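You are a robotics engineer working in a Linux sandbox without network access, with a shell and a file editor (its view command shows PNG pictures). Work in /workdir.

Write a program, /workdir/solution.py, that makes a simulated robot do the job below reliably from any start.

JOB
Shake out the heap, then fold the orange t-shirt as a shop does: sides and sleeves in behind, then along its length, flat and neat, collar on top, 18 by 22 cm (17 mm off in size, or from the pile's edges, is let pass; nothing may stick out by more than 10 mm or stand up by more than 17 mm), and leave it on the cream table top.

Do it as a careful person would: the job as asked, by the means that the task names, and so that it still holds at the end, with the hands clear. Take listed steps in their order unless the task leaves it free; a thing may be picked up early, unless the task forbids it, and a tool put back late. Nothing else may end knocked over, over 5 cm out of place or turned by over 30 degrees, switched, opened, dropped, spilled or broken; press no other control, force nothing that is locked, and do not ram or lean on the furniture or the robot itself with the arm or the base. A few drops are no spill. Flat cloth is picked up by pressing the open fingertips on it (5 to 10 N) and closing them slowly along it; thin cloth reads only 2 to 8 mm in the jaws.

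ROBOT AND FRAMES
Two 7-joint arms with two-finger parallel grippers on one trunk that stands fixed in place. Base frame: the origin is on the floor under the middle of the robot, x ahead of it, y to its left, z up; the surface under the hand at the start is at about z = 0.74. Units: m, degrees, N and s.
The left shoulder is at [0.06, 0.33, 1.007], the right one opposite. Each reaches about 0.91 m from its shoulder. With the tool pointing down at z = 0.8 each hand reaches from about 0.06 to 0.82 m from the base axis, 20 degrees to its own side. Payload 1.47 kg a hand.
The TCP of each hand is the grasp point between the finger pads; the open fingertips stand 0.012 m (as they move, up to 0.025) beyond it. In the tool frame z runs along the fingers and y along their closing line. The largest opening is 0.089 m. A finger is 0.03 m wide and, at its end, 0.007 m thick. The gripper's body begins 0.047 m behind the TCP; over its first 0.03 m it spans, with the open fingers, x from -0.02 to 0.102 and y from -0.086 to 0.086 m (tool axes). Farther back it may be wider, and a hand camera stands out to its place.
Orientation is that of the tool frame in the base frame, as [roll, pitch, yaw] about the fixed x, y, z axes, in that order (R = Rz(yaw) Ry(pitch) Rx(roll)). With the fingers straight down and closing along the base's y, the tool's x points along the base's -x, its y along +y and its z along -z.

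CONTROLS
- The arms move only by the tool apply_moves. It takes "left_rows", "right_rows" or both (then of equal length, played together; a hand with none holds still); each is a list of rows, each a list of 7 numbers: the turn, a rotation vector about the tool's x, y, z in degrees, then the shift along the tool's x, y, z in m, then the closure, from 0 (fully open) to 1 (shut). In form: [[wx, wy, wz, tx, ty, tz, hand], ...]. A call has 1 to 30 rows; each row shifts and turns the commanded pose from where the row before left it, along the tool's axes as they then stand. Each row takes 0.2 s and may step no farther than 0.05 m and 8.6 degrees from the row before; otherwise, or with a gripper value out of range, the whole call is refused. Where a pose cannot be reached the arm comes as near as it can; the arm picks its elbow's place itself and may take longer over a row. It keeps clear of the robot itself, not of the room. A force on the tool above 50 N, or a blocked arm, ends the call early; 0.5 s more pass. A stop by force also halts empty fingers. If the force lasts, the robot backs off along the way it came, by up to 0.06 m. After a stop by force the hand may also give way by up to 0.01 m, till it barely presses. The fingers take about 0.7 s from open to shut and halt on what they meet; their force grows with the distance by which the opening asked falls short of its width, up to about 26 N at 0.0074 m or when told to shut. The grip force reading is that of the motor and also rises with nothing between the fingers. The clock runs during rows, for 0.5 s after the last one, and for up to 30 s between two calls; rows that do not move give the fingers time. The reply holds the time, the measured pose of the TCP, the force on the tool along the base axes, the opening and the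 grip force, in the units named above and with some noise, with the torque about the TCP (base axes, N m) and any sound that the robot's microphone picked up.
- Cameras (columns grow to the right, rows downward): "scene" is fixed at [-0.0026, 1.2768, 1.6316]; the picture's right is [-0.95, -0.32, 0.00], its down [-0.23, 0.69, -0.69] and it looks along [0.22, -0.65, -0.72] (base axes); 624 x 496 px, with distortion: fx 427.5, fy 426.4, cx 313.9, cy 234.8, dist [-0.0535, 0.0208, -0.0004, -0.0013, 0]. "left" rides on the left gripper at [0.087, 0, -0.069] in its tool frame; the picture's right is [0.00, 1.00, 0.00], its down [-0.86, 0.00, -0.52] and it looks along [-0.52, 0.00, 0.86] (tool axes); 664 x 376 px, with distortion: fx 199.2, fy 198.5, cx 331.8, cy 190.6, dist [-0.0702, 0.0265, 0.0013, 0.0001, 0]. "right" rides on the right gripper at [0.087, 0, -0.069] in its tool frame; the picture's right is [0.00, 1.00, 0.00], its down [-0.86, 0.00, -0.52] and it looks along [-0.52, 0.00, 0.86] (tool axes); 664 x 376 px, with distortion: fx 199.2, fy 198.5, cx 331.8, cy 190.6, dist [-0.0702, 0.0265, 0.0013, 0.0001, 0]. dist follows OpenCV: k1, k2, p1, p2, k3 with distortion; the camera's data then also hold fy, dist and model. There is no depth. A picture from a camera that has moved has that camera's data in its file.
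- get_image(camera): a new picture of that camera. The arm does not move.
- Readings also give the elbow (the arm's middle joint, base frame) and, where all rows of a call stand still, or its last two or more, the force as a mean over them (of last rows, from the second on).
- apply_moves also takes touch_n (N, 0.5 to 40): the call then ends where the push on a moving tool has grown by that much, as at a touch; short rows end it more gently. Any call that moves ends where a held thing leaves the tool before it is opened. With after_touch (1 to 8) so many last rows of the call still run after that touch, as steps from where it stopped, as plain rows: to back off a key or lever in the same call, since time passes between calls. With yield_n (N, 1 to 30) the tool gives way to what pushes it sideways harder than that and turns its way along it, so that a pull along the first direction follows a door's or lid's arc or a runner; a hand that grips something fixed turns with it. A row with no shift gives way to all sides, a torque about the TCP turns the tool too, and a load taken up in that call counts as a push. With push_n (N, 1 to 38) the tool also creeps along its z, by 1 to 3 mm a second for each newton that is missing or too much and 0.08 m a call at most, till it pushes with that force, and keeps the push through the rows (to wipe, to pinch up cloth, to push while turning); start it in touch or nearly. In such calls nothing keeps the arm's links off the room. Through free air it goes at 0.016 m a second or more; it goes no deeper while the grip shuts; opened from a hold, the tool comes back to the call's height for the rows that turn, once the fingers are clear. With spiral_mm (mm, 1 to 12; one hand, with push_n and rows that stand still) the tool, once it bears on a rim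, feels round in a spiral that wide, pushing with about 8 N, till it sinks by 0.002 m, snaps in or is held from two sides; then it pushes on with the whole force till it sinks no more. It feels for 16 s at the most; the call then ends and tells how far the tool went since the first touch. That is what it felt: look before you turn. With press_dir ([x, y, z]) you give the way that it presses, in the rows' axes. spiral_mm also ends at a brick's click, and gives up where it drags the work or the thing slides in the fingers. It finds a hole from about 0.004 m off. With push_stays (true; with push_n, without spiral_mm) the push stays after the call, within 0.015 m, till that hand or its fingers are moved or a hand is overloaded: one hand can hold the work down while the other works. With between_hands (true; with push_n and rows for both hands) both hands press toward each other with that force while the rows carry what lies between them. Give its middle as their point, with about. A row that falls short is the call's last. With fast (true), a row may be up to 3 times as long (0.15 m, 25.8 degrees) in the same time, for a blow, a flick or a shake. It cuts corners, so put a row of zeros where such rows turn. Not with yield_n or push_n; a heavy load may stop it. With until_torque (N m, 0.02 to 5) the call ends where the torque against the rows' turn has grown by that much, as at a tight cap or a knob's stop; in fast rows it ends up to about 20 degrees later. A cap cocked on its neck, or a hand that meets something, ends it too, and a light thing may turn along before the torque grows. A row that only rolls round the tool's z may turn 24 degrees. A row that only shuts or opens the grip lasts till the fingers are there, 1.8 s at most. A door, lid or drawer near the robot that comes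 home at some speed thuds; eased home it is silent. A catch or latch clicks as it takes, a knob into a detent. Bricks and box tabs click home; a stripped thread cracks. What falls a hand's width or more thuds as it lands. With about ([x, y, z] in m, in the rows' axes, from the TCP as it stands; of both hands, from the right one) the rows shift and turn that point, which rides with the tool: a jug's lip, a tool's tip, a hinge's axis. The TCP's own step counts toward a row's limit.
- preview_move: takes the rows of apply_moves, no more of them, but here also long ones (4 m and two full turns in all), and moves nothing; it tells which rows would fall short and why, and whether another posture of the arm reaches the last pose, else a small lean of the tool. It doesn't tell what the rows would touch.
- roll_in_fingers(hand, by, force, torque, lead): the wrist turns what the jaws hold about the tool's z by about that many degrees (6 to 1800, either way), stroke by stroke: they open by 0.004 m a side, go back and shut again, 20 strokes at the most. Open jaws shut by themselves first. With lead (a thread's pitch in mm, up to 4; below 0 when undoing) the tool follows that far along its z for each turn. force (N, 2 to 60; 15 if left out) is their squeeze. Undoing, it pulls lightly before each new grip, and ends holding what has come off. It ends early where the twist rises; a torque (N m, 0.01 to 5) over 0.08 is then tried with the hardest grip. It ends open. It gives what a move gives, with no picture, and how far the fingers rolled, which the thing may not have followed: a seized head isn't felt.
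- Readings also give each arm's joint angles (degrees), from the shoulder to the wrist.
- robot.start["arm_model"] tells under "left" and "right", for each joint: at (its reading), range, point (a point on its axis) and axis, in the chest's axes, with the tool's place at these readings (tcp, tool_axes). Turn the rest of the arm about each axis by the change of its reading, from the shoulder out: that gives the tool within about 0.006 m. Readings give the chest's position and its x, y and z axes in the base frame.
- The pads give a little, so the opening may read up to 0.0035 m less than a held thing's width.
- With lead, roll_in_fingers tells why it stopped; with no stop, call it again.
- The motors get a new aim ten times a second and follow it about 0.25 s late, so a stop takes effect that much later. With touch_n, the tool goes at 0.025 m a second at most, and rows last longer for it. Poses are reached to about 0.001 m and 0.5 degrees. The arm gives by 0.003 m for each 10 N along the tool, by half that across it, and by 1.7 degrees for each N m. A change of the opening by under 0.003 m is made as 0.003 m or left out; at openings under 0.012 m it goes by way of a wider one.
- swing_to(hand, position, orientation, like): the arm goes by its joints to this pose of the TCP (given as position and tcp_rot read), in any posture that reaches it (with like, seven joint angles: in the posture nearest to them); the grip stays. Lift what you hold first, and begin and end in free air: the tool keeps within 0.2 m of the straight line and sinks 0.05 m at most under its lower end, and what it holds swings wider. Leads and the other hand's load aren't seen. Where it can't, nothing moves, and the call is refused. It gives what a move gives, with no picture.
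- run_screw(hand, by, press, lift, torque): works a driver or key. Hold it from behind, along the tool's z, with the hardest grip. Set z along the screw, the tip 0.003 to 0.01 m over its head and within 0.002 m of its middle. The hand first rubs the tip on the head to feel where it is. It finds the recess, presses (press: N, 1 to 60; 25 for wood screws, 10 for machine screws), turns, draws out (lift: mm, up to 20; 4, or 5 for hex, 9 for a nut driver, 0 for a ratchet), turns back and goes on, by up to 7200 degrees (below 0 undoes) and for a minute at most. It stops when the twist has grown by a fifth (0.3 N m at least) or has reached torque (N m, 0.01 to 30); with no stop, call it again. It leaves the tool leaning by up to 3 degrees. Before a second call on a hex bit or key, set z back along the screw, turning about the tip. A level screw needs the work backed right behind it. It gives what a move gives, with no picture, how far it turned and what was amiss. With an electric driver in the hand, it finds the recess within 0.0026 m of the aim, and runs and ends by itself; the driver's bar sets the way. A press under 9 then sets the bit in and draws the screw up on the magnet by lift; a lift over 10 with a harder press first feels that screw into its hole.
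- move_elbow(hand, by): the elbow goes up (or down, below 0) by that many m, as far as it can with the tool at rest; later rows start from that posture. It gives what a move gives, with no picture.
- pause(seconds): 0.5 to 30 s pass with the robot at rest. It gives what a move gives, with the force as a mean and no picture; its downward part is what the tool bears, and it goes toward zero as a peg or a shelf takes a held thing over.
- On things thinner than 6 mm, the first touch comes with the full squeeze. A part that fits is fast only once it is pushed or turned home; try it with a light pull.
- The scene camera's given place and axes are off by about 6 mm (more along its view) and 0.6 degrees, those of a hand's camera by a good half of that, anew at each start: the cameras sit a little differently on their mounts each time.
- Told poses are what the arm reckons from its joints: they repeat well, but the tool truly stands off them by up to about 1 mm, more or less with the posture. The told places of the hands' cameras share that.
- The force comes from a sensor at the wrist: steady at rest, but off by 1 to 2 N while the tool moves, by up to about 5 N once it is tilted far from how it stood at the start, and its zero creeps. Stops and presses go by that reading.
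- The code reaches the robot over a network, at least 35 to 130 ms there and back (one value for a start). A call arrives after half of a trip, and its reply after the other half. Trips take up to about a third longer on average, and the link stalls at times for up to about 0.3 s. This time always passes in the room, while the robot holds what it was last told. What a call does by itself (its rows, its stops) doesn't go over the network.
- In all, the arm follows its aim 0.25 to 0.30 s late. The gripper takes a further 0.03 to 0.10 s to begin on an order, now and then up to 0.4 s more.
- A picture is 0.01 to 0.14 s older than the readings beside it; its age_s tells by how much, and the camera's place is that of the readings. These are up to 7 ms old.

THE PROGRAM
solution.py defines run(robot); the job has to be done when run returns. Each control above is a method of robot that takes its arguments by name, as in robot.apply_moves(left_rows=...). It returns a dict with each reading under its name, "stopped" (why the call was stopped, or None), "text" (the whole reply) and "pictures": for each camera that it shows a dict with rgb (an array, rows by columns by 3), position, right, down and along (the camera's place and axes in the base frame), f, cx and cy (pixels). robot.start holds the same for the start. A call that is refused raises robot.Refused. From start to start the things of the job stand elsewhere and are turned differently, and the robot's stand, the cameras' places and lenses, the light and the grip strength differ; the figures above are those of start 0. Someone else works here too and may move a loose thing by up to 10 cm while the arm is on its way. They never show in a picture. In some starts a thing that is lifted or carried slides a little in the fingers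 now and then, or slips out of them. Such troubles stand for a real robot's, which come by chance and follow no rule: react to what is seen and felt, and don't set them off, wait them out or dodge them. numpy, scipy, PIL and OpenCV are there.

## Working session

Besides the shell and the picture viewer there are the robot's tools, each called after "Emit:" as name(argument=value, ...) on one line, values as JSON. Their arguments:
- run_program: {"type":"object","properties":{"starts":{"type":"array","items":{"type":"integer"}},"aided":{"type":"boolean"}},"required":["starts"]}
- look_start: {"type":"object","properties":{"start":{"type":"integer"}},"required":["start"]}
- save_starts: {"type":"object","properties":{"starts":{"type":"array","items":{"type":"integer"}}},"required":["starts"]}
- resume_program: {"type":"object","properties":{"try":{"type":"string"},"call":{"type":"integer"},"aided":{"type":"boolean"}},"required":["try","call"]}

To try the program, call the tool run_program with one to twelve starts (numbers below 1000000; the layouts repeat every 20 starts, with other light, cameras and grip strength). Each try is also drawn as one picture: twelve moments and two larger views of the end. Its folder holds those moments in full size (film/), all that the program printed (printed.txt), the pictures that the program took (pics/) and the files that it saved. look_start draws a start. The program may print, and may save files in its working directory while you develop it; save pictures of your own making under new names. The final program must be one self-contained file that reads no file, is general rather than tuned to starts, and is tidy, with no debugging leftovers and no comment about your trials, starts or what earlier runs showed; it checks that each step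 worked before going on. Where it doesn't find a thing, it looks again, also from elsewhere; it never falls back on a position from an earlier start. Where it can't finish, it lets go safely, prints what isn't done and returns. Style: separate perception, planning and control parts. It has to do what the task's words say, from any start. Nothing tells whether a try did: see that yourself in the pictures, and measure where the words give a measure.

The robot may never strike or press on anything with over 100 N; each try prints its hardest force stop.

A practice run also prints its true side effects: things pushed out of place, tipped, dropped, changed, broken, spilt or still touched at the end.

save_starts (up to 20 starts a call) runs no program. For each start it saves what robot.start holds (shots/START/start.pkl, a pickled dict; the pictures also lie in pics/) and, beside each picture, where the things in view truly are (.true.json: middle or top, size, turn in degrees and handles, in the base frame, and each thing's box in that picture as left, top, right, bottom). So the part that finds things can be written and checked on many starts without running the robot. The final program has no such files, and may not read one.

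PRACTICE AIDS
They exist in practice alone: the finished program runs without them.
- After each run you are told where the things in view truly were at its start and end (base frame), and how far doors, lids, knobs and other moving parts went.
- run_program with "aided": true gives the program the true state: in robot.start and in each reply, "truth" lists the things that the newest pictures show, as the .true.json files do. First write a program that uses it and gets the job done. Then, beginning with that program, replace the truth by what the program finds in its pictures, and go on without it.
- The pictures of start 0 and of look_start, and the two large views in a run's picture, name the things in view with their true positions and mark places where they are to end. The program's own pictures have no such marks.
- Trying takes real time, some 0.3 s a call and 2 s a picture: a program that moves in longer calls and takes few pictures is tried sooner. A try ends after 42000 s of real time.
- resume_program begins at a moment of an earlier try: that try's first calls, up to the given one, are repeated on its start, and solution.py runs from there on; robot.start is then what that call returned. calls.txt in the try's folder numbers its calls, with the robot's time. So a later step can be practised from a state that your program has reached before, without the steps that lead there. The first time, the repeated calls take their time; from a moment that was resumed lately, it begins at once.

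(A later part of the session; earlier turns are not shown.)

```bash
cd /workdir; cat src/3_*.py
```

```text
# ---------------------------------------------------------------------------------------------
# Planning
# ---------------------------------------------------------------------------------------------

# Where both arms reach what they need: for the open shirt, the second side fold, and the fold along the length.
OPEN_PLACE = Frame(np.array([0.388, 0.12]), 75.0)
SIDE_FOLD_PLACE = Frame(np.array([0.33, 0.11]), 77.0)
LENGTH_FOLD_PLACE = Frame(np.array([0.312, -0.097]), 75.0)
REACH = {"left": (0.2, 0.76), "right": (0.22, 0.765)}

# The hand's body seen from above, as the centres of discs: (toward the camera, along the closing line).
HAND_DISCS = np.array([(0, -0.06), (0, -0.03), (0, 0), (0, 0.03), (0, 0.06), (0.04, 0), (0.075, -0.02), (0.075, 0.02)])
DISC_RADIUS = 0.038

HEM_LINE = np.array([(0, -0.1), (0, 0.1)])
COLLAR_LINE = np.vstack([FOLDED_HALF[1:] * [1, -1], FOLDED_HALF[:0:-1]])
SEAM_LINE = np.array([HEM + [0.05, 0], ARMPIT - [0.03, 0]])
SLEEVE_LINE = np.array([(CUFF + SLEEVE) / 2, SLEEVE, (SLEEVE + SHOULDER) / 2])
SHOULDER_LINE = np.array([(SLEEVE + 3 * SHOULDER) / 4, SHOULDER, (SHOULDER + NECK) / 2])
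CREASE_LINE = np.array([(0.02, PILE_WIDTH / 2), (0.39, PILE_WIDTH / 2)])
HEM_PART = np.array([(0, -0.08), HEM, HEM + [0.15, 0]])
WHOLE_HEM_PART = np.array([(0, -0.14), HEM, HEM + [0.19, 0]])
COLLAR_PART = np.array([NECK * [1, -1], NAPE * [1, -1], NAPE, NECK, SHOULDER, (3 * SHOULDER + SLEEVE) / 4])
FOLDED_HEM_PART = np.array([(0, -0.08), FOLDED_HALF[0], FOLDED_HALF[0] + [0.15, 0]])
FOLDED_COLLAR_PART = np.array([NECK * [1, -1], NAPE * [1, -1], NAPE, NECK, FOLDED_HALF[1], FOLDED_HALF[1] - [0.1, 0]])
OPEN_AREA = 0.128


@dataclass(frozen=True)
class Grip:
    """A place on the cloth's edge, the way from it into the cloth, how much is taken, and the hand's attitude."""
    edge: np.ndarray
    inward: np.ndarray
    bite: float = 0.03
    facing: float = 0.0
    lean: tuple = (0, 0)

    @property
    def point(self):
        return self.edge + self.bite * self.inward


@dataclass(frozen=True)
class Laying:
    """Where the hands end, the way in which the cloth trails from them, how far it hangs from each,
    how far it is drawn over the table, and the height at which it is let go."""
    ends: dict
    way: np.ndarray
    depths: dict
    drag: float = 0.035
    floor: float = 0.008

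    def turn_from(self, points):
        line = heading(self.ends["left"] - self.ends["right"])
        return nearest_turn(line - heading(points["left"] - points["right"]), 0)


@dataclass(frozen=True)
class SideLay:
    """How to take the shirt along one side, shake it, and lay it into a frame, with so many folds then."""
    grips: dict
    shakes: list
    laying: Laying
    goal: Frame
    folds: int
    kind: str


@dataclass(frozen=True)
class SideFold:
    """The grips on one side of the shirt in a frame, and their places once that side is folded in."""
    grips: dict
    targets: dict
    frame: Frame


def tub_clearance(view, grip):
    return sample(view.to_tub, Frame(grip.edge, grip.facing).place(HAND_DISCS)).min() - DISC_RADIUS


def can_take(view, hand, grip):
    low, high = REACH[hand]
    return (low < radius(hand, grip.point) < high and sample(view.to_border, [grip.point])[0] > 0.008
            and tub_clearance(view, grip) > 0)


def arms_apart(points):
    """Whether each hand keeps away from under the other arm."""
    return all(np.linalg.norm(np.linspace(BASE[other][:2], points[other], 30) - points[hand], axis=1).min() > 0.17
               for hand, other in (HANDS, HANDS[::-1]))


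def can_take_both(view, grips):
    return (all(can_take(view, hand, grip) for hand, grip in grips.items())
            and arms_apart({hand: grip.point for hand, grip in grips.items()}))


def faced(view, hand, grip, end=None, turn=0.0):
    """The grip with its camera on the side that spares the wrist's travel, turned a little if that clears the tub."""
    start, finish = bearing(hand, grip.point), bearing(hand, grip.point if end is None else end)

    def strain(option):
        travel = max(abs(option.facing - start), abs(option.facing + turn - finish))
        return (travel + 1000 * (travel > 165) + 400 * (option.inward @ grip.inward < 0.99)
                + 20000 * max(0.01 - tub_clearance(view, option), 0) + 1000 * (tub_clearance(view, option) < 0))

    ways = [heading(grip.inward) + twist for twist in (0, -35, 35)]
    return min((replace(grip, inward=unit(way), facing=nearest_turn(way + side, start))
                for way in ways for side in (90, -90)), key=strain)


def faced_for(view, grips, laying):
    """Both grips, faced for a laying; or None if they cannot be taken or turned that far."""
    turn = laying.turn_from({hand: grip.point for hand, grip in grips.items()})
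    grips = {hand: faced(view, hand, grip, laying.ends[hand], turn) for hand, grip in grips.items()}
    return grips if abs(turn) < 110 and can_take_both(view, grips) else None


def tip_grip(view, near, within=0.06):
    """A grip on the most slender tip of the outline around this place, if there is one."""
    return next((Grip(*tip, bite=0.028) for tip in view.tips() if length(tip[0] - near) < within), None)


def side_grips(view, frame, side):
    """The hem corner and the sleeve tip of one side, both taken across the shirt."""
    along, outward, facing = frame.axes[0], side * frame.axes[1], nearest_turn(frame.angle, 0)
    hem = view.corner(frame.place(HEM * [1, side]), direction(outward - along))
    sleeve = view.corner(frame.place(SLEEVE * [1, side]), direction(outward + 0.6 * along), 0.07)
    return dict(left=Grip(view.edge(sleeve - 0.005 * along, outward), -outward, facing=facing),
                right=Grip(view.edge(hem + 0.014 * along, outward), -outward, facing=facing))


def free_place(view, place, shape):
    """The place, shifted as little as keeps the shirt and the hands on its far side off the tub and the table's edge."""
    rim = resampled(shape, 0.015)

    def cost(offset):
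        frame = Frame(place.origin + offset[:2], place.angle + offset[2])
        far_grips = [Grip(frame.place(tip * [1, -1]), frame.axes[1], facing=frame.angle) for tip in (HEM, SLEEVE)]
        tight = max(0, 0.015 - sample(view.to_border, frame.place(rim)).min())
        tight += max(0, 0.015 - min(tub_clearance(view, grip) for grip in far_grips))
        return 10 * tight + length(offset[:2]) + 0.004 * abs(offset[2]), frame

    offsets = np.mgrid[-0.02:0.021:0.01, -0.02:0.081:0.01, -4:9:2].reshape(3, -1).T
    return min(map(cost, offsets), key=lambda option: option[0])[1]


def side_lay(view, kind, grips, held, trails, drag, folds=0):
    """The lay of a shirt that is held at these points of the pattern, or None if it cannot be taken so.
    It hangs toward each heading on the pattern in turn: to be shaken, and at last to be laid."""
    goal = free_place(view, (OPEN_PLACE, SIDE_FOLD_PLACE)[folds], SHAPES[folds])
    rim = goal.place(resampled(PATTERN, 0.015))
    while drag > 0.04 and sample(view.to_tub, rim - drag * goal.axes[1]).min() < 0.005:
        drag -= 0.01
    *shakes, laying = (Laying({hand: goal.place(held[hand]) for hand in HANDS}, unit(trail) @ goal.axes,
                              {hand: ((PATTERN - held[hand]) @ unit(trail)).max() for hand in HANDS},
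                              drag, (0.008, P["floor"])[folds]) for trail in trails)
    grips = faced_for(view, grips, laying)
    return grips and SideLay(grips, shakes, laying, goal, folds, kind)


def plan_lay_by_shoulder(view, frame, side):
    """Takes a shoulder and the hem corner below it, and shakes the rest of the shirt loose."""
    mirror = np.array([1, side])
    top, miss = fit_part(view, COLLAR_PART * mirror, frame)
    hem = tip_grip(view, top.place(HEM * mirror), 0.13)
    if miss > 0.02 or hem is None or view.miss(top, SEAM_LINE * mirror) > 0.052:
        return None
    inward = (unit(-150) * mirror) @ top.axes
    grips = dict(left=Grip(view.edge(top.place(SHOULDER * mirror), -inward), inward, 0.028), right=hem)
    span = np.clip(length(grips["left"].point - hem.point) + 0.008, 0.36, 0.39)
    held = dict(left=np.array([0.37, 0.122]), right=np.array([0.37 - span, 0.135]))
    return side_lay(view, "shoulder", grips, held, P["trails"], P["sho_drag"])


def plan_lay_by_sleeve(view, frame, side):
    """Takes a sleeve and the hem corner below it, of a shirt whose hem lies open; it comes down spread out."""
    bottom, miss = fit_part(view, HEM_PART * [1, side], frame)
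    grips = side_grips(view, bottom, side)
    along, across = bottom.local(grips["left"].edge) * [1, side]
    sticks_out = min(across, side * frame.local(grips["left"].edge)[1] + 0.01) > 0.19 and 0.22 < along < 0.37
    if miss > 0.032 or not sticks_out or view.miss(frame, COLLAR_LINE) > 0.075:
        return None
    held = dict(left=np.array([0.323 + P["extra"], 0.219]), right=np.array([0.014, 0.13]))
    return side_lay(view, "sleeve", grips, held, [P["slv_trail"]], 0.035)


def crease_grips(view, frame, side, folded):
    """Grips on both ends of a side's crease, found from the hem and the collar each; or None if these lie amiss."""
    lines = (FOLDED_COLLAR_PART, FOLDED_HEM_PART) if folded else (COLLAR_PART, WHOLE_HEM_PART)
    grips = {}
    for hand, line, end in zip(HANDS, lines, CREASE_LINE[::-1]):
        part, miss = fit_part(view, line * [1, side], frame)
        NOTE("crease?", hand, side, folded, round(miss, 3))
        if miss > 0.017:
            return None
        place, inward = part.place((end + [0, P["out"]]) * [1, side]), -side * part.axes[1]
        grips[hand] = Grip(view.edge(place - 0.005 * inward, -inward, 0.02) if folded else place, inward, 0.025)
    return grips if 0.3 < length(grips["left"].edge - grips["right"].edge) < 0.385 else None


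def plan_lay_by_crease(view, frame, folded):
    """Takes both ends of the first crease. An open shirt has to lie face up: its far side then hangs down
    behind and comes to lie folded in. If that side is folded in already, the shirt is only laid anew."""
    grips = crease_grips(view, frame, 1 if folded else -1, folded)
    held = dict(left=CREASE_LINE[1] + [P["taut"], -0.025], right=CREASE_LINE[0] - [0, 0.025])
    return grips and side_lay(view, "crease", grips, held, [-90] * (1 + P["shake"]), P["drag"], folds=1)


def plan_side_lay(view, frame):
    """The next lay on the way to a shirt that lies open, or from there to its first fold; or None."""
    plan = view.shows_print and view.area > OPEN_AREA and plan_lay_by_crease(view, frame, folded=False)
    for planner in (plan_lay_by_sleeve, plan_lay_by_shoulder):
        for side in (-1, 1):
            plan = plan or planner(view, frame, side)
    return plan


def spread_laying(span):
    """A laying for cloth held by any two tips."""
    right = np.array([0.26, 0.05])
    return Laying(dict(left=right + [0, span], right=right), unit(0), dict(left=0.36, right=0.36))


def plan_diagonal(view, frame):
    """Grips on a hem corner and the opposite sleeve, for a shirt whose shoulders lie tucked over; or None."""
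    body = [HEM_LINE, SEAM_LINE, SEAM_LINE * [1, -1]]
    if max(view.miss(frame, line) for line in body) > 0.02 or view.miss(frame, COLLAR_LINE) < 0.05:
        return None
    for side in (1, -1):
        grips = dict(left=tip_grip(view, frame.place(SLEEVE * [1, -side]), 0.1), right=tip_grip(view, frame.place(HEM * [1, side])))
        grips = all(grips.values()) and faced_for(view, grips, spread_laying(0.46))
        if grips:
            return grips
    return None


def plan_first_grip(view, frame, tries):
    """The left hand's grip on a sleeve, or else on the most slender tip; after fruitless tries, on another one."""
    grips = [Grip(*tip, bite=0.028) for tip in view.tips()]
    grips += [Grip(point, direction(view.centre - point), 0.04) for point in resampled(view.outline, 0.08)]
    if frame is not None:
        sleeves = [frame.place(SLEEVE * [1, side]) for side in (1, -1) if view.miss(frame, SLEEVE_LINE * [1, side]) < 0.03]
        grips = [grip for grip in (tip_grip(view, sleeve) for sleeve in sleeves) if grip] + grips
    grips = [grip for grip in (faced(view, "left", grip) for grip in grips) if can_take(view, "left", grip)]
    if not grips:
        raise Mishap("no edge of the shirt is within reach")
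    return grips[tries // 2 % len(grips)]


def plan_second_grip(view, first):
    """The right hand's grip on the far end of the cloth that trails from the left."""
    grips = [faced(view, "right", Grip(*tip, bite=0.028)) for tip in view.tips()] if view.found else []
    grips = [grip for grip in grips if length(grip.edge - first) > 0.25 and can_take(view, "right", grip)]
    if not grips:
        raise Mishap("the shirt's free end is not within reach")
    return max(grips, key=lambda grip: length(grip.edge - first))


def lies_as(view, frame, folds, slack):
    """Whether the cloth lies neatly as it should after one or both side folds; `slack` widens the limits."""
    limits = [(HEM_LINE * [1, 0.8], 0.011 + 0.003 * folds), (COLLAR_LINE, 0.012 + 0.005 * folds), (CREASE_LINE, 0.017)]
    far_side = [(SEAM_LINE, 0.015), (SLEEVE_LINE, 0.023), (SHOULDER_LINE, 0.015)] if folds == 1 else [(CREASE_LINE, 0.017)]
    limits += [(line * [1, -1], limit) for line, limit in far_side]
    return (all(view.miss(frame, line) < slack * limit for line, limit in limits)
            and view.excess(frame, SHAPES[folds]) < slack * 0.025
            and (folds == 2 or wrinkling(view, frame) < slack * P["wr"]))


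def plan_side_fold(view, frame, side):
    """How to fold one side in, or None if it cannot be taken. The far crease follows the near one."""
    grips, targets = side_grips(view, frame, side), {}
    for hand, grip in grips.items():
        along, across = frame.local(grip.point)
        crease = PILE_WIDTH / 2
        if side < 0:
            crease = frame.local(view.edge(frame.place([max(along, 0.05), crease]), frame.axes[1]))[1] - PILE_WIDTH
        targets[hand] = frame.place([along, 2 * (crease + side * dict(left=0.005, right=0.002)[hand]) - across])
    usable = (abs(nearest_turn(frame.angle - SIDE_FOLD_PLACE.angle, 0)) < 25 and can_take_both(view, grips)
              and side * frame.local(grips["left"].edge)[1] > 0.2)
    return SideFold(grips, targets, frame) if usable else None


def plan_first_fold(view, frame):
    """The fold of the near side, for a shirt that lies open on its face; or None."""
    ends = view.area > OPEN_AREA and not view.shows_print and crease_grips(view, frame, 1, folded=False)
    if not ends:
        return None
    crease = Frame(ends["right"].edge, heading(ends["left"].edge - ends["right"].edge))
    return plan_side_fold(view, Frame(crease.place(-CREASE_LINE[0]), crease.angle), 1)


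def shoulder_grips(view, frame):
    """Both corners of the strip's collar end; the wrists lean apart to make room for the left camera."""
    along, across = frame.axes
    return {hand: Grip(view.edge(frame.place([0.425, 0.069 * side]), along, 0.02), -along, 0.04,
                       nearest_turn(frame.angle - 90, 0), -8 * side * across) for hand, side in zip(HANDS, (1, -1))}


def can_fold_length(frame):
    return (radius("right", frame.place([0.41, -0.07])) < 0.755 and radius("left", frame.place([0.41, 0.07])) > 0.24
            and abs(nearest_turn(frame.angle - LENGTH_FOLD_PLACE.angle, 0)) < 10
            and length(frame.origin - LENGTH_FOLD_PLACE.origin) < 0.05)


def room_wanted(view, frame):
    """How far the strip has to be drawn toward its collar, so that the pile lies well on the table."""
    shifts = np.arange(0, 0.1, 0.005)
    room = [sample(view.to_border, frame.place([(shift, -PILE_WIDTH / 2), (shift, 0)])).min() for shift in shifts]
    return next((shift for shift, free in zip(shifts, room) if free > 0.025), shifts[-1])


def plan_length_fold(view, frame, grips):
    """The grips' places, in the shirt's frame, that bring each of the collar's points onto the hem."""
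    targets = {}
    for hand, side in zip(HANDS, (1, -1)):
        hem = np.median([frame.local(view.edge(frame.place([0, side * v]), -frame.axes[0]))[0] for v in np.linspace(0.02, 0.08, 7)])
        collar = frame.local(view.corner(frame.place(NECK * [1, side]), frame.axes[0], 0.02))[0]
        targets[hand] = frame.local(grips[hand].point) * [-1, 1] + [hem + collar + P["short"], 0]
    return targets


def follow_hem(before, frame, view, expected):
    """The shirt's frame once its hem, as seen before, has slid to about where it is expected."""
    points = frame.local(before.outline[::2])
    points = points[points[:, 0] < 0.09]
    if not view.found:
        return expected
    start = Frame(view.edge(expected.origin, -expected.axes[0], 0.06), expected.angle)
    points = points[sample(1.0 * view.seen, start.place(points)) > 0.99]
    found = refit(view, points, start) if len(points) > 20 else expected
    NOTE("hem", expected, found, np.round(expected.local(found.origin), 4))
    moved = 0.007 < length(found.origin - expected.origin) < 0.06 and abs(found.angle - expected.angle) < 10
    return found if moved else expected


def flaw_of_pile(view):
    """What is wrong with the folded shirt, or None."""
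    if not view.shows_print:
        return "the shirt's front is not on top"
    width, long, out, short = measure_pile(view)
    NOTE("pile", *np.round([width, long, out, short], 3))
    if short > 0.017:
        return f"the collar lies {1000 * short:.0f} mm short of the pile's edge"
    if max(abs(width - PILE_WIDTH), abs(long - PILE_LENGTH)) > 0.019:
        return f"the folded shirt measures {100 * width:.1f} by {100 * long:.1f} cm"
    if out > 0.014:
        return f"a part of the folded shirt sticks out by {1000 * out:.0f} mm"
    return None
```

```bash
cd /workdir; cat src/4_*.py
```

```text
# ---------------------------------------------------------------------------------------------
# Control
# ---------------------------------------------------------------------------------------------

GAPE = 0.05
UPRIGHT = (0, 0)
PARK = dict(left=dict(xy=(0.35, 0.72), z=0.3, facing=60, lean=UPRIGHT, width=OPEN),
            right=dict(xy=(0.3, -0.25), z=0.3, facing=30, lean=UPRIGHT, width=OPEN))


class Moved(Mishap):
    """The shirt no longer lies where it was seen."""


class Motion:
    """A chain of straight legs for one or both hands, played in as few calls as possible."""

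    def __init__(self, arms, fast):
        self.arms, self.fast = arms, fast
        self.paths = {hand: [arms.aim[hand]] for hand in HANDS}
        self.moving = set()

    def to(self, step=0.045, rows=1, **changes):
        """Adds a leg. A hand's change holds fields of its Pose, a shift `by` or a `turn`."""
        scale, goals = 2.8 if self.fast else 1.0, {}
        for hand in HANDS:
            start = goal = self.paths[hand][-1]
            if hand in changes:
                change = {name: np.asarray(value, float) for name, value in changes[hand].items()}
                shift, turn = change.pop("by", np.zeros(3)), change.pop("turn", 0)
                goal = replace(start, **change)
                goal = replace(goal, xy=goal.xy + shift[:2], z=goal.z + shift[2], facing=goal.facing + turn)
                goal = leaned_to_reach(hand, goal)
                self.moving.add(hand)
            angle = np.hypot(goal.facing - start.facing, length(goal.lean - start.lean))
            rows = max(rows, length(goal.position - start.position) / (step * scale), angle / (7.4 * scale))
            goals[hand] = goal
        rows = int(np.ceil(rows - 1e-6))
        for hand, goal in goals.items():
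            start = self.paths[hand][-1]
            self.paths[hand] += [start.toward(goal, k / rows) for k in range(1, rows + 1)]
        return self

    def all(self, hands, step=0.045, rows=1, **change):
        return self.to(step, rows, **{hand: change for hand in hands})

    def dwell(self, hands):
        """Gives the fingers a moment."""
        return self.all(hands, turn=0.7).all(hands, turn=-0.7)

    def attempt(self, **options):
        """Plays the legs and returns whether every hand came to their end."""
        paths = {hand: self.paths[hand][1:] for hand in HANDS if hand in self.moving}
        return self.arms.play(paths, dict(options, fast=True) if self.fast else options)

    def run(self, **options):
        if not self.attempt(**options):
            raise Mishap(self.arms.reading["stopped"] or "a hand fell short of its aim")


class Arms:
    """The robot, with each hand's last aim."""

    def __init__(self, robot):
        self.robot, self.reading = robot, robot.start
        self.aim = {hand: self.measured(hand, OPEN if self.opening(hand) > 0.02 else 0.0) for hand in HANDS}

    @property
    def elapsed(self):
        return self.reading["clock"] - self.robot.start["clock"]

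    def opening(self, hand):
        return self.reading[hand + "_width"]

    def holds(self, hand):
        return self.aim[hand].width < 0.001 and self.opening(hand) > 0.0008

    def measured(self, hand, width):
        position = np.array(self.reading[hand + "_position"], float)
        rotation = Rotation.from_euler("xyz", self.reading[hand + "_tcp_rot"], degrees=True)
        along = rotation.apply([0, 0, 1])
        lean = direction(along[:2]) * np.degrees(np.arccos(np.clip(-along[2], -1, 1)))
        upright = Rotation.from_rotvec([-lean[1], lean[0], 0], degrees=True) * rotation
        facing = nearest_turn(heading(upright.apply([1, 0, 0])), bearing(hand, position[:2]))
        tip = position + FINGERTIP * along
        return Pose(tip[:2], tip[2] - TABLE_Z, facing, lean, width)

    def motion(self, fast=False):
        return Motion(self, fast)

    def rows(self, hand, path):
        rows, here = [], self.measured(hand, 0.0)
        for pose in path:
            back = here.rotation.inv()
            rows.append([float(v) for v in (*(back * pose.rotation).as_rotvec(degrees=True),
                                            *back.apply(pose.position - here.position),
                                            np.clip(1 - pose.width / OPEN, 0, 1))])
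            here = pose
        return rows

    def play(self, paths, options):
        for first in range(0, len(next(iter(paths.values()))), 30):
            parts = {hand: path[first:first + 30] for hand, path in paths.items()}
            rows = {hand + "_rows": self.rows(hand, part) for hand, part in parts.items()}
            try:
                self.reading = self.robot.apply_moves(**rows, **options)
            except self.robot.Refused as refusal:
                self.aim = {hand: self.measured(hand, self.aim[hand].width) for hand in HANDS}
                raise Mishap(f"a move was refused: {refusal}")
            if not all([self.follow(hand, part) for hand, part in parts.items()]) or self.reading["stopped"]:
                return False
        return True

    def follow(self, hand, path):
        """Sets the hand's aim to where it came along a path, and returns whether that is the path's end."""
        here = self.measured(hand, 0.0)

        def gap(pose):
            return length(pose.position - here.position) + (pose.rotation.inv() * here.rotation).magnitude() / 10

        arrived = gap(path[-1]) < 0.02
        reached = path[-1] if arrived else min([self.aim[hand], *path], key=gap)
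        self.aim[hand] = reached if gap(reached) < 0.004 else replace(
            here, facing=nearest_turn(here.facing, reached.facing), width=reached.width)
        return arrived

    def elbow_strays(self, hand):
        elbow = np.array(self.reading[hand + "_elbow"][:2]) - BASE[hand][:2]
        return abs(elbow @ unit(bearing(hand, self.aim[hand].xy) + 90)) > 0.09

    def raise_elbow(self, hand):
        """Swings the elbow up over the line from the shoulder to the hand, if it can be done."""
        if self.aim[hand].z < 0.17:
            self.motion(fast=True).to(**{hand: dict(z=0.18)}).attempt()
        pose, side = self.aim[hand], 1 if hand == "right" else -1
        toward, far = bearing(hand, pose.xy), radius(hand, pose.xy)
        posture = [side * toward, 170 * far - 65, 0, 210 - 170 * far - 100 * pose.z, 0, 40 + 140 * pose.z,
                   side * (toward - pose.facing)]
        with suppress(self.robot.Refused):
            self.reading = self.robot.swing_to(hand=hand, position=pose.position.tolist(), like=[*map(float, posture)],
                                               orientation=pose.rotation.as_euler("xyz", degrees=True).tolist())
            self.follow(hand, [pose])

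    def travel(self, **aims):
        """Takes empty hands through free air with their elbows up, and returns whether they arrived."""
        arrived = False
        for _ in range(2):
            strays = [hand for hand in aims if self.elbow_strays(hand)]
            if arrived and not strays:
                break
            for hand in strays:
                self.raise_elbow(hand)
            arrived = self.motion(fast=True).to(**aims).attempt()
        return arrived

    def picture(self, camera):
        picture = dict(self.robot.get_image(camera=camera)["pictures"][camera])
        if camera in HANDS:
            picture["opening"] = self.opening(camera)
        return picture


def park(arms, hand):
    if length(arms.aim[hand].xy - PARK[hand]["xy"]) > 0.02:
        arms.travel(**{hand: PARK[hand]})


def look(arms, hand, centre, facing, height):
    """A picture from above a place, or from as near to it as the hand gets."""
    reach = np.clip(radius(hand, centre), 0.3, 0.66)
    xy = BASE[hand][:2] + reach * unit(bearing(hand, centre)) - 0.02 * unit(facing)
    arms.travel(**{hand: dict(xy=xy, z=height - 0.11, facing=facing, lean=10 * unit(facing), width=OPEN)})
    return arms.picture(hand)


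def survey(arms, centre, height):
    """Two pictures from opposite sides, in which the errors of the camera's mount cancel."""
    park(arms, "right")
    facings = (90, -90) if arms.aim["left"].facing > 0 else (-90, 90)
    return [look(arms, "left", centre, facing, height) for facing in facings]


def check_hold(arms, hands):
    empty = [hand for hand in hands if not arms.holds(hand)]
    if empty:
        raise Mishap(f"the {empty[0]} hand holds no cloth")


def over(grip, z):
    return dict(xy=grip.point - GAPE / 2 * grip.inward, z=z, facing=grip.facing, lean=grip.lean, width=GAPE)


def approach(arms, grips, view):
    """Brings the open hands over their grips, looks whether all is as it was, and lowers them onto the cloth."""
    aims = {hand: over(grip, 0.12) for hand, grip in grips.items()}
    if not (arms.travel(**aims) or all([arms.travel(**{hand: aim}) for hand, aim in aims.items()])):
        raise Mishap("a hand did not reach the shirt")
    clearance = np.inf
    for hand, grip in grips.items():
        close = View([arms.picture(hand)])
        if not (view.confirmed or close.agrees_with(view, grip.edge)):
            raise Moved("the shirt has moved")
        clearance = min(clearance, tub_clearance(view, grip), tub_clearance(close, grip))
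    if clearance < 0.03:
        arms.motion().all(grips, z=0.085).run()
        arms.motion().all(grips, z=0.015).run(touch_n=12)
    arms.motion().all(grips, z=0.003).run()


def pinch(arms, grips, view):
    """Presses the open fingertips down across the edge and sweeps the outer one in to the inner one."""
    approach(arms, grips, view)
    for again in (False, True, True):
        if again:
            grips = {hand: replace(grip, bite=grip.bite + 0.006) for hand, grip in grips.items()}
            motion = arms.motion().all(grips, by=(0, 0, 0.03)).to(rows=3, **{h: over(g, 0.04) for h, g in grips.items()})
            motion.dwell(grips).all(grips, z=0.003).run()
        closing = {hand: dict(xy=grip.point, width=0) for hand, grip in grips.items()}
        arms.motion().all(grips, rows=2).to(rows=4, **closing).dwell(grips).run(push_n=7)
        grips = {hand: grip for hand, grip in grips.items() if not arms.holds(hand)}
        if not grips:
            return
    check_hold(arms, grips)


def release(arms, ways, sweep=0.025):
    """Opens each hand away from the cloth, so that the inner finger strokes the pinched edge flat."""
    def moved(far, up, **change):
        return {hand: dict(by=(*(far * way), up), **change) for hand, way in ways.items()}

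    motion = arms.motion().to(rows=2, **moved(0.018, 0, width=0.04)).dwell(ways)
    if not motion.to(rows=2, **moved(sweep, 0.004)).all(ways, by=(0, 0, 0.09)).attempt():
        arms.motion().all(ways, rows=2, width=0.04).all(ways, z=0.1).run()


def let_go(arms):
    """Puts down whatever the hands still hold, over the free part of the table, and lifts them clear."""
    for hand, spot in (("right", (0.40, 0.10)), ("left", (0.42, 0.42))):
        motion = arms.motion()
        if arms.holds(hand) and arms.aim[hand].z > 0.16:
            motion.to(**{hand: dict(xy=spot, lean=UPRIGHT)}).to(**{hand: dict(z=0.04, lean=UPRIGHT)})
        if arms.aim[hand].width < 0.02:
            motion.to(rows=2, **{hand: dict(width=GAPE)}).dwell([hand])
        motion.to(**{hand: dict(z=max(motion.paths[hand][-1].z, 0.15))}).attempt()


def shake(arms, hands, way, times=2):
    motion = arms.motion(fast=True)
    for stroke in (0.12, -0.12) * times:
        motion.all(hands, by=(*(stroke * way), 0)).all(hands)
    motion.run()
    check_hold(arms, hands)


def hang(laying, ahead, above, laid=0.0, **change):
    """The hands' aims when so much of the hanging cloth has been laid."""
    hanging = {hand: max(laying.depths[hand] - laid, 0) for hand in HANDS}
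    return {hand: dict(xy=laying.ends[hand] + (hanging[hand] + ahead) * laying.way, z=hanging[hand] + above,
                       lean=UPRIGHT, **change) for hand in HANDS}


def lift(arms, laying, shaken=True):
    turn = laying.turn_from({hand: arms.aim[hand].xy for hand in HANDS})
    motion = arms.motion().all(HANDS, by=(0, 0, 0.1)).to(**hang(laying, -0.1, 0.05, turn=turn))
    (motion if shaken else motion.to(**hang(laying, laying.drag, 0.05))).run()
    check_hold(arms, HANDS)


def lay(arms, laying):
    """Sets the hanging cloth's lower edge down and draws the rest flat toward the robot."""
    motion = arms.motion().to(**hang(laying, laying.drag, 0.05)).to(**hang(laying, laying.drag, 0.02))
    motion.to(**hang(laying, max(laying.drag - 0.04, 0.025), 0.015, 0.04))
    for laid in sorted(laying.depths.values()):
        motion.to(**hang(laying, 0.025, laying.floor + 0.007, laid))
    motion.to(rows=2, **hang(laying, 0, laying.floor, laid=1)).run()
    middle = (laying.ends["left"] + laying.ends["right"]) / 2 + 0.15 * laying.way
    closing = {hand: unit(arms.aim[hand].facing + 90) for hand in HANDS}
    release(arms, {hand: way * np.sign(way @ (laying.ends[hand] - middle)) for hand, way in closing.items()})


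def lay_by_side(arms, view, plan):
    pinch(arms, plan.grips, view)
    lift(arms, (plan.shakes + [plan.laying])[0], shaken=bool(plan.shakes))
    for count, laying in enumerate(plan.shakes):
        if count:
            arms.motion().to(**hang(laying, -0.1, 0.05)).run()
        shake(arms, HANDS, laying.way, 1)
    lay(arms, plan.laying)


def spread(arms):
    """Lifts the cloth by the two tips held, draws it taut, shakes it and lays it out."""
    span = length(arms.aim["left"].xy - arms.aim["right"].xy) - 0.01
    lift(arms, spread_laying(span))
    arms.motion().to(left=dict(by=(0, max(0.51 - span, 0.005), 0))).attempt(touch_n=2.0)
    laying = spread_laying(length(arms.aim["left"].xy - arms.aim["right"].xy) - 0.008)
    arms.motion().to(**hang(laying, -0.1, 0.05)).run()
    shake(arms, HANDS, laying.way)
    lay(arms, laying)


def shake_out(arms, view, grip):
    """Shakes the shirt out by one tip, trails it over the table, and spreads it by that tip and the farthest."""
    pinch(arms, dict(left=grip), view)
    arms.motion().to(left=dict(z=0.24)).to(left=dict(xy=(0.42, 0.2), z=0.54, facing=0, lean=UPRIGHT)).run()
    shake(arms, ["left"], unit(0))
    arms.motion().to(left=dict(xy=(0.40, 0.08))).to(left=dict(xy=(0.40, 0.60), z=0.036, lean=UPRIGHT)
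                                                    ).to(rows=2, left=dict(xy=(0.40, 0.64), z=0.021)).run()
    check_hold(arms, ["left"])
    trailing = View([look(arms, "right", (0.40, 0.22), -10, 0.42)])
    trailing.confirmed = True
    pinch(arms, dict(right=plan_second_grip(trailing, arms.aim["left"].xy)), trailing)
    spread(arms)


def carry(arms, waypoints, way_back):
    """Takes both hands along waypoints. If one loses the cloth, the other puts it back where it lay."""
    motion = arms.motion()
    for waypoint in waypoints:
        motion.to(**waypoint)
    if motion.attempt() and all(map(arms.holds, HANDS)):
        return
    holding = [hand for hand in HANDS if arms.holds(hand)]
    if holding:
        motion = arms.motion().all(HANDS, by=(0, 0, 0.03))
        motion.to(**{hand: dict(xy=grip.point, z=0.012 if hand in holding else 0.06, lean=grip.lean)
                     for hand, grip in way_back.items()}).run()
        release(arms, {hand: -grip.inward for hand, grip in way_back.items()})
    raise Mishap("the cloth slipped during a fold")


def fold_side(arms, view, plan):
    grips, targets = plan.grips, plan.targets
    pinch(arms, grips, view)
    heights = dict(left=0.014, right=0.011)
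    arc = [{hand: dict(xy=grip.point + (1 - np.cos(t)) / 2 * (targets[hand] - grip.point), lean=UPRIGHT,
                       z=heights[hand] * min(1, 2 * t / np.pi) + 0.4 * np.sin(t) * length(targets[hand] - grip.point))
            for hand, grip in grips.items()} for t in np.linspace(0, np.pi, 11)[1:]]
    carry(arms, arc[:6], grips)
    carry(arms, arc[6:], grips)
    release(arms, {hand: grip.inward for hand, grip in grips.items()}, sweep=0.015)


def slide(arms, frame, goal, at):
    """Presses the right hand's fingertips on the folded shirt and draws it over the table into another frame."""
    turn = nearest_turn(goal.angle - frame.angle, 0)
    if not arms.travel(right=dict(xy=frame.place([at, 0]), z=0.1, facing=nearest_turn(frame.angle, 45),
                                  lean=UPRIGHT, width=OPEN)):
        raise Mishap("the right hand did not reach the shirt")
    arms.motion().to(right=dict(z=0.006 - fingertip_rise(OPEN))).run()
    arms.motion().to(rows=3, right={}).to(step=0.02, right=dict(xy=goal.place([at, 0]), turn=turn)).run(push_n=4)
    arms.motion().to(right=dict(z=0.1)).run()


def smooth_collar(arms, frame, targets):
    """Lets go, sets the shut fingers behind the pinched edge, and strokes it flat by opening them."""
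    way = -frame.axes[0]
    motion = arms.motion().all(HANDS, rows=2, by=(*(0.008 * way), 0.003), width=0.03).dwell(HANDS).all(HANDS, by=(0, 0, 0.05))
    motion.to(rows=2, **{hand: dict(xy=frame.place(targets[hand] + [0.032, 0]), width=0) for hand in HANDS})
    motion.all(HANDS, z=P["smooth"])
    for width in np.linspace(0.014, 0.084, 6):
        motion.all(HANDS, by=(*(0.007 * way), 0), z=P["smooth"] - fingertip_rise(width), width=width)
    motion.dwell(HANDS).all(HANDS, by=(0, 0, 0.09)).run()


def fold_length(arms, view, frame):
    """Lays the strip's collar end over onto the hem, first drawing it back from the table's end if need be."""
    grips = shoulder_grips(view, frame)
    targets, back = plan_length_fold(view, frame, grips), room_wanted(view, frame)
    NOTE("back", back)
    pinch(arms, grips, view)
    drawn = Frame(frame.place([back, 0]), frame.angle)
    starts = {hand: frame.local(grip.point) for hand, grip in grips.items()}

    def waypoint(frame, share, z):
        return {hand: dict(xy=frame.place(starts[hand] + share * (targets[hand] - starts[hand])), z=z,
                           lean=grip.lean + 250 * back * max(1 - 2 * share, 0) * frame.axes[0])
                for hand, grip in grips.items()}

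    way_back = {hand: replace(grip, edge=grip.edge + back * frame.axes[0]) for hand, grip in grips.items()}
    carry(arms, [waypoint(drawn, share, z) for share, z in P["arc1"]], way_back)
    frame = follow_hem(view, frame, View([arms.picture(hand) for hand in HANDS], 0.006), drawn)
    carry(arms, [waypoint(frame, share, z) for share, z in P["arc2"]], way_back)
    smooth_collar(arms, frame, targets)
    return frame
```

```bash
cd /workdir; cat src/5_*.py; cat dev/spy.py dev/main.py
```

```text
# ---------------------------------------------------------------------------------------------
# The job
# ---------------------------------------------------------------------------------------------

TIME_ALLOWED, TIME_TO_REDO = 900, 240
LOOKOUTS = [(0.44, 0.28), (0.50, 0.65), (0.50, 0.0)]


class Job:
    """Looks at the shirt, takes the step that its state calls for, and looks again."""

    def __init__(self, arms):
        self.arms = arms
        overview = View([arms.picture("scene")])
        self.centre = overview.centre if overview.found else LOOKOUTS[0]
        self.angle, self.folds = None, ()
        self.shakes = self.lays = self.creases = self.relays = self.misses = 0

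    def expect(self, frame, *folds):
        """Notes the frame in which a step should leave the shirt, and how many folds it may have then."""
        self.centre = frame.place([SHAPES[folds[0]][:, 0].max() / 2, 0]) if frame else LOOKOUTS[0]
        self.angle, self.folds = frame and frame.angle, folds

    def find(self):
        folds = max(self.folds, default=0)
        view = View(survey(self.arms, self.centre, (0.5, 0.48, 0.43, 0.32)[folds]), (0.003, 0.004, 0.005, 0.01)[folds])
        for lookout in LOOKOUTS:
            if view.whole:
                break
            view = View(survey(self.arms, view.centre if view.found else lookout, 0.54))
        if not view.found:
            raise Mishap("the shirt is not in sight")
        self.centre = view.centre
        return view

    def lay(self, view, plan):
        NOTE("side lay", plan.kind, plan.goal, plan.laying.drag)
        self.expect(plan.goal, plan.folds)
        lay_by_side(self.arms, view, plan)
        self.shakes, self.lays, self.creases = 0, self.lays + (plan.folds == 0), self.creases + plan.folds

    def fold_on(self, view):
        """Makes the next fold if the shirt lies ready for it, or lays it anew by its first crease.
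        Returns whether it did either."""
        slack = min(1 + 0.12 * max(self.creases - 1, 0), 1.6)
        frames = {folds: fit_shape(view, SHAPES[folds], self.angle)[0] for folds in self.folds if folds in (1, 2)}
        if view.shows_print or not frames:
            return False
        for folds, frame in frames.items():
            NOTE("fold?", folds, frame, slack, lies_as(view, frame, folds, slack), MISSES(view, frame, folds))
            if not lies_as(view, frame, folds, slack) or (folds == 1 and self.creases < P["creases"]):
                continue
            if folds == 2:
                self.folds, self.relays = (2,), 0
                if can_fold_length(frame):
                    self.expect(fold_length(self.arms, view, frame), 3)
                else:
                    slide(self.arms, frame, LENGTH_FOLD_PLACE, at=0.06)
                    self.expect(LENGTH_FOLD_PLACE, 2)
                return True
            plan = plan_side_fold(view, frame, -1)
            if plan:
                self.expect(frame, 2, 1)
                fold_side(self.arms, view, plan)
                return True
        plan = self.relays < 3 and plan_lay_by_crease(view, frames[self.folds[0]], folded=True)
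        if plan:
            self.lay(view, plan)
        self.relays = self.relays + 1 if plan else 0
        return bool(plan)

    def lay_out(self, view):
        """Brings the shirt a step nearer to lying open, or from there to its first fold."""
        frames = [fit_shape(view, PATTERN, angle)[0] for angle in dict.fromkeys([self.angle, None]) if view.area > 0.055]
        for frame in frames if self.lays < 7 and self.misses < 3 else ():
            fold = plan_first_fold(view, frame)
            if fold:
                NOTE("first", fold.frame)
                self.expect(fold.frame, 1)
                self.lays += 1
                return fold_side(self.arms, view, fold)
            plan = plan_side_lay(view, frame)
            if plan:
                return self.lay(view, plan)
            diagonal = plan_diagonal(view, frame)
            if diagonal:
                NOTE("diagonal", frame)
                self.expect(None)
                pinch(self.arms, diagonal, view)
                spread(self.arms)
                self.lays += 1
                return
        NOTE("shake out", frames, view.area, self.misses)
        self.angle, self.folds = None, ()
        shake_out(self.arms, view, plan_first_grip(view, frames[-1] if frames else None, self.misses + self.shakes))
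        self.expect(None)
        self.shakes, self.lays = self.shakes + 1, 0

    def work(self):
        """Works until the shirt is folded or the time is up. Returns what is still amiss, if anything."""
        amiss, doubted = "the shirt has not been found", False
        while self.arms.elapsed < TIME_ALLOWED and self.misses < 10:
            try:
                view = self.find()
                view.confirmed, doubted = doubted, False
                if self.folds == (3,): STEREO(self.arms, view)
                amiss = flaw_of_pile(view) if self.folds == (3,) else "the shirt is not folded"
                NOTE("state", self.folds, round(view.area, 4), view.shows_print, amiss)
                if not amiss or (self.folds == (3,) and self.arms.elapsed > TIME_ALLOWED - TIME_TO_REDO):
                    break
                if not self.fold_on(view):
                    self.lay_out(view)
                self.misses = 0
            except Moved:
                NOTE("moved")
                doubted = True
            except Mishap as mishap:
                print(f"Trying again: {mishap}.")
                NOTE("mishap", mishap)
                self.misses += 1
                let_go(self.arms)
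        return amiss


def run(robot):
    arms = Arms(robot)
    try:
        amiss = Job(arms).work()
        for hand in HANDS:
            park(arms, hand)
    except Mishap as mishap:
        amiss = f"the arms could not be cleared, as {mishap}"
    print(f"Not done: {amiss}." if amiss else "The shirt is folded and lies on the table.")


import os, sys, time, pickle, json
P = dict(short=0.003, smooth=0.016, trails=[-100, -85, -88], extra=0.0, slv_trail=-76, sho_drag=0.07, drag=0.09, shake=0, taut=0.005, out=0.0, floor=0.012, wr=0.036, creases=1,
         arc1=[(0, 0.02), (0.03, 0.05), (0.12, 0.09), (0.3, 0.135), (0.5, 0.16), (0.7, 0.152)], arc2=[(0.82, 0.13), (0.92, 0.09), (0.98, 0.055), (1, 0.018)])
def MISSES(view, frame, folds):
    lines = dict(hem=HEM_LINE*[1, 0.8], collar=COLLAR_LINE)
    for side, is_open in ((1, folds < 1), (-1, folds < 2)):
        for k, l in (dict(seam=SEAM_LINE, slv=SLEEVE_LINE, sh=SHOULDER_LINE) if is_open else dict(fold=np.array([(0.02, 0.09), (0.39, 0.09)]))).items():
            lines[k+'+-'[side < 0]] = l*[1, side]
    return ' '.join(f'{k}{1000*view.miss(frame, l):.0f}' for k, l in lines.items())+f' exc{1000*view.excess(frame, SHAPES[folds]):.0f} wr{1000*wrinkling(view, frame):.0f}'
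def STEREO(arms, view):
    for shift in (-0.05, 0.05):
        arms.travel(left=dict(xy=view.centre + [shift - 0.0, 0.03], z=0.17, facing=90 if arms.aim['left'].facing > 0 else -90, lean=(0, 0), width=OPEN)); arms.picture('left')
LOG = None; COUNT = {}
def NOTE(*a):
    if LOG: print('##', *a, file=LOG)
    COUNT[a[0]] = COUNT.get(a[0], 0)+1
    if COUNT.get('mishap', 0) > 5 or COUNT.get('shake out', 0) > 4 or (a[0] == 'state' and a[1] == (3,) and a[-1]): raise TimeoutError
class Spy:
    """Development only: logs calls, truth and pictures."""
    def __init__(s, robot, limit=1e9, scene=False):
        global LOG
        s.robot, s.start, s.Refused, s.t0, s.limit, s.scene = robot, robot.start, robot.Refused, time.time(), limit, scene
        LOG = s.log = open('log.txt', 'w', buffering=1); s.clock = robot.start['clock']; s.n = 0; s.truth = None; s.last = robot.start
        s.keep(robot.start)
    def keep(s, r):
        for t in r.get('truth') or []:
            if 'shirt' in t['name']: s.truth = t
    def say(s, *a): print(*a, file=s.log)
    def __getattr__(s, name):
        def call(**kw):
            if time.time()-s.t0 > s.limit: raise TimeoutError
            t = time.time(); r = getattr(s.robot, name)(**kw); s.n += 1; s.keep(r)
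            if name == 'get_image':
                p = dict(r['pictures'][kw['camera']])
                if kw['camera'] in HANDS: p['opening'] = s.last[kw['camera']+'_width']
                pickle.dump((p, s.truth if r.get('truth') else None), open(f"p{s.n:03d}_{kw['camera']}.pkl", 'wb'))
                s.say(f"{s.n} pic {kw['camera']}", *([s.truth['own_corners'], s.truth['neck'], s.truth['top_z'], s.truth['lies_open']] if r.get('truth') and s.truth else []))
            elif 'clock' in r:
                hs = [h for h in HANDS if h+'_rows' in kw or kw.get('hand') == h]
                s.say(f"{s.n} {name[:5]} {len(kw.get(hs[0]+'_rows', [])) if hs else ''}r {time.time()-t:.0f}/{r['clock']-s.clock:.1f} t{r['clock']}",
                      *[f"{h[0]}{np.round(r[h+'_position'],3).tolist()} F{r[h+'_force'][2]} w{r[h+'_width']*1000:.1f} q{np.round(r[h+'_joint angles']).astype(int).tolist()} e{np.round(r[h+'_elbow'],2).tolist()}".replace(', ', ',') for h in hs], (r['stopped'] or '')[:90],
                      *[l[:300] for l in r['text'].split('\n') if not l.startswith(('left_', 'right_', 'left joints', 'right joints', 'clock', 'chest', 'truth', 'pictures', 'stopped'))])
                s.clock = r['clock']; s.last = r
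                if s.scene and any(r[h+'_width'] < 0.015 and r[h+'_position'][2] > 0.9 for h in hs): s.get_image(camera='scene')
            return r
        return call
def start_number():
    return int(os.getcwd().split('start')[-1].split('_')[0])
def run_number():
    return int(os.getcwd().split('/')[-1][:3])


job_run = run
def run(robot):
    k = start_number()
    P.update(VARIANTS.get(k, {}))
    spy = Spy(robot, LIMIT); spy.say('variant', P)
    try: job_run(spy)
    except TimeoutError: spy.say('timeout')
    else: spy.get_image(camera='scene')
LIMIT = 125*60
VARIANTS = {0: dict(drag=0.05), 6: dict(drag=0.05, shake=1), 12: dict(drag=0.05, taut=0.012), 17: dict(drag=0.05, shake=1),
            2: dict(shake=1), 9: dict(shake=1), 18: dict(shake=1, taut=0.012), 5: dict(taut=0.012)}
```

```bash
cd /workdir; cat tmp/t3.py; cat tools/sub.py; cat tools/states.py; cat tools/sum.py; cat tools/build.sh; cat tools/dry2.py; ls runs | tail -30
```

```text
"""Offline: what the planner would do at each survey of a run."""
exec(open('/workdir/tools/lab.py').read()); exec(open('/workdir/dev/spy.py').read())
import re,time
ims=[];lab=[]
for d in runs(int(sys.argv[1])):
    no=d.split('start')[-1]
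    if len(sys.argv)>2 and no not in sys.argv[2:]: continue
    lines=open(d+'/log.txt').read().split('\n'); last=[]; out=[]; angle=None
    for i,l in enumerate(lines):
        m=re.match(r'(\d+) pic left',l)
        if m: last.append(int(m[1]))
        if l.startswith('## side'): angle=75
        if l.startswith(('## shake','## diag')): angle=None
        if l.startswith('## state') and not re.match(r'## state \([23]',l) and len(last)>2:
            L=[load(d+f'/p{k:03d}_left.pkl') for k in last[-2:]]; v=View([x[0] for x in L]); r='shake'; gr=None
            frames=[fit_shape(v,PATTERN,a)[0] for a in dict.fromkeys([angle,None]) if v.area>0.055]
            if l.startswith('## state (1'):
                p=plan_lay_by_crease(v,fit_shape(v,SHAPES[1],75)[0],True)
                if p: r='relay'; gr=p.grips; frames=[]
            for f in frames:
                p=plan_side_lay(v,f)
                if p: gr=p.grips; r=p.kind[:3]+('n' if p.grips['left'].point[0]<0.42 else 'f')+'%.0f'%(1000*min(tub_clearance(v,g) for g in p.grips.values()))+' d%.0f'%(1000*p.laying.drag)+(str(np.round(p.goal.origin,2))+str(p.goal.angle) if length(p.goal.origin-(OPEN_PLACE,SIDE_FOLD_PLACE)[p.folds].origin)>0.001 or p.goal.angle not in (75,77) else ''); break
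                gr=plan_diagonal(v,f)
                if gr: r='diag'; break
            out.append(f'{last[-1]}:{r}')
            ims.append(draw(v,box=(0.16,0.76,-0.03,0.63),s=0.6,grips=gr.values() if gr else ())); lab.append(f'{no}@{last[-1]} {r[:9]}')
    print(no,' | '.join(out),flush=True)
mont(ims,'/workdir/tmp/a.png',10,None,lab)
def sub(f,a,b):
    s=open(f).read(); assert s.count(a)==1,(f,s.count(a),a); open(f,'w').write(s.replace(a,b))
P1,P2,P3,P4,P5=['/workdir/src/'+f for f in ('1_geometry.py','2_perception.py','3_planning.py','4_control.py','5_job.py')]
"""Montage of every survey of a run: python3 tools/states.py run [starts...]"""
exec(open('/workdir/tools/lab.py').read())
import re
ims=[];lab=[];COLS=int(os.environ.get('COLS',8)); S=float(os.environ.get('S',0.48))
for d in runs(int(sys.argv[1])):
    no=d.split('start')[-1]
    if len(sys.argv)>2 and no not in sys.argv[2:]: continue
    lines=open(d+'/log.txt').read().split('\n'); last=[]
    for i,l in enumerate(lines):
        m=re.match(r'(\d+) pic left',l)
        if m: last.append(int(m[1]))
        if l.startswith('## state'):
            nxt=' '.join(''.join(x[3:].split()[:3])[:13] for x in lines[i+1:i+4] if x.startswith('## '))
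            nxt=nxt.replace('Frame','').replace('sidelay','').replace('fold?','F').replace('(origin=','').replace('(o','').replace('(','')
            L=[load(d+f'/p{k:03d}_left.pkl') for k in last[-2:]]
            class V: pictures=[l[0] for l in L]
            ims.append(draw(V,box=(0.14,0.84,-0.15,0.68),s=S,t=L[-1][1])); lab.append(f'{no}@{last[-1]} {nxt}')
    while len(ims)%COLS: ims.append(np.zeros_like(ims[0])); lab.append('')
mont(ims,'/workdir/tmp/a.png',COLS,None,lab)
import sys,glob,re
for d in sorted(glob.glob(f'/workdir/runs/{int(sys.argv[1]):03d}_start*'),key=lambda d:int(d.split('start')[-1])):
    if len(sys.argv)>2 and d.split('start')[-1] not in sys.argv[2:]: continue
    out=[]; n=t=0; real=0
    for l in open(d+'/log.txt'):
        m=re.match(r'(\d+) (?:apply|swing) \d*r (\d+)/\S+ t(\S+)',l)
        if m: n,t=int(m[1]),float(m[3]); real+=int(m[2])
        elif l.startswith('## '):
            w=l[3:].split()
            if w[0]=='state': continue
            if w[0]=='fold?': out.append(f"F{w[1]}{'+' if ' True ' in l else '-'}@{n}")
            elif w[0]=='side': out.append({'True':'slv','False':'sho','sleeve':'slv','shoulder':'sho','crease':'CR'}[w[2]]+f'@{n}')
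            elif w[0]=='mishap': out.append(f"!{' '.join(w[1:4])}@{n}")
            elif w[0]=='pile': out.append(' '.join(w))
            elif w[0] not in ('hem','back','crease?'): out.append(w[0]+f'@{n}')
    print(d.split('start')[-1],f't{t:.0f} real{real/60:.0f}m:',' '.join(out))
#!/bin/bash
cd /workdir; cat "$@" > solution.py; echo "BUILT = $(date +%s)" >> solution.py; python3 -m py_compile solution.py && echo built
"""Dry run of the whole job with canned pictures."""
import sys, os, pickle, glob, numpy as np
sys.path[:0]=['/workdir','/workdir/tools']
from fake import Fake
D='/workdir/tmp/001_start2'; os.makedirs(D,exist_ok=True); os.chdir(D)
import solution as S
def L(r,*n,s=2): return [dict(pickle.load(open(glob.glob(f'/workdir/runs/{r:03d}_start{s}/p{k:03d}_*.pkl')[0],'rb'))[0],opening=0.089) for k in n]
P6=sorted(glob.glob('/workdir/runs/006_start2/p*_left.pkl')); n=[int(os.path.basename(f)[1:4]) for f in P6]
tr=[int(os.path.basename(f)[1:4]) for f in sorted(glob.glob('/workdir/runs/006_start2/p*_right.pkl'))]
def V(r,s,k):
    fs=[int(os.path.basename(f)[1:4]) for f in sorted(glob.glob(f'/workdir/runs/{r:03d}_start{s}/p*_left.pkl'))]
    return L(r,*[f for f in fs if f<=k][-2:],s=s)
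seq=[L(6,*n[:2]),V(25,0,29),V(25,0,49),V(25,0,63),V(25,2,126),V(25,0,76),V(25,0,102),V(25,4,116),V(25,4,116),L(18,15,17),L(18,25,27),L(23,15,17)]
sv,lk=S.survey,S.look
def survey(a,c,h): sv(a,c,h); return seq.pop(0)
def look(a,hand,*r): p=lk(a,hand,*r); return L(6,tr[0])[0] if hand=='right' else p
S.survey,S.look=survey,look; S.View.agrees_with=lambda *a,**k:True; S.View.whole=True
S.run(Fake(2,ik=len(sys.argv)>1)); print(open('log.txt').read())
026_start10
026_start12
026_start2
026_start5
026_start9
027_start7
028_start11
028_start13
028_start14
028_start15
028_start16
028_start18
028_start19
028_start2
028_start4
028_start5
028_start6
028_start7
029_start0
029_start12
029_start13
029_start16
029_start17
029_start18
029_start2
029_start4
029_start5
029_start6
029_start7
029_start9
```

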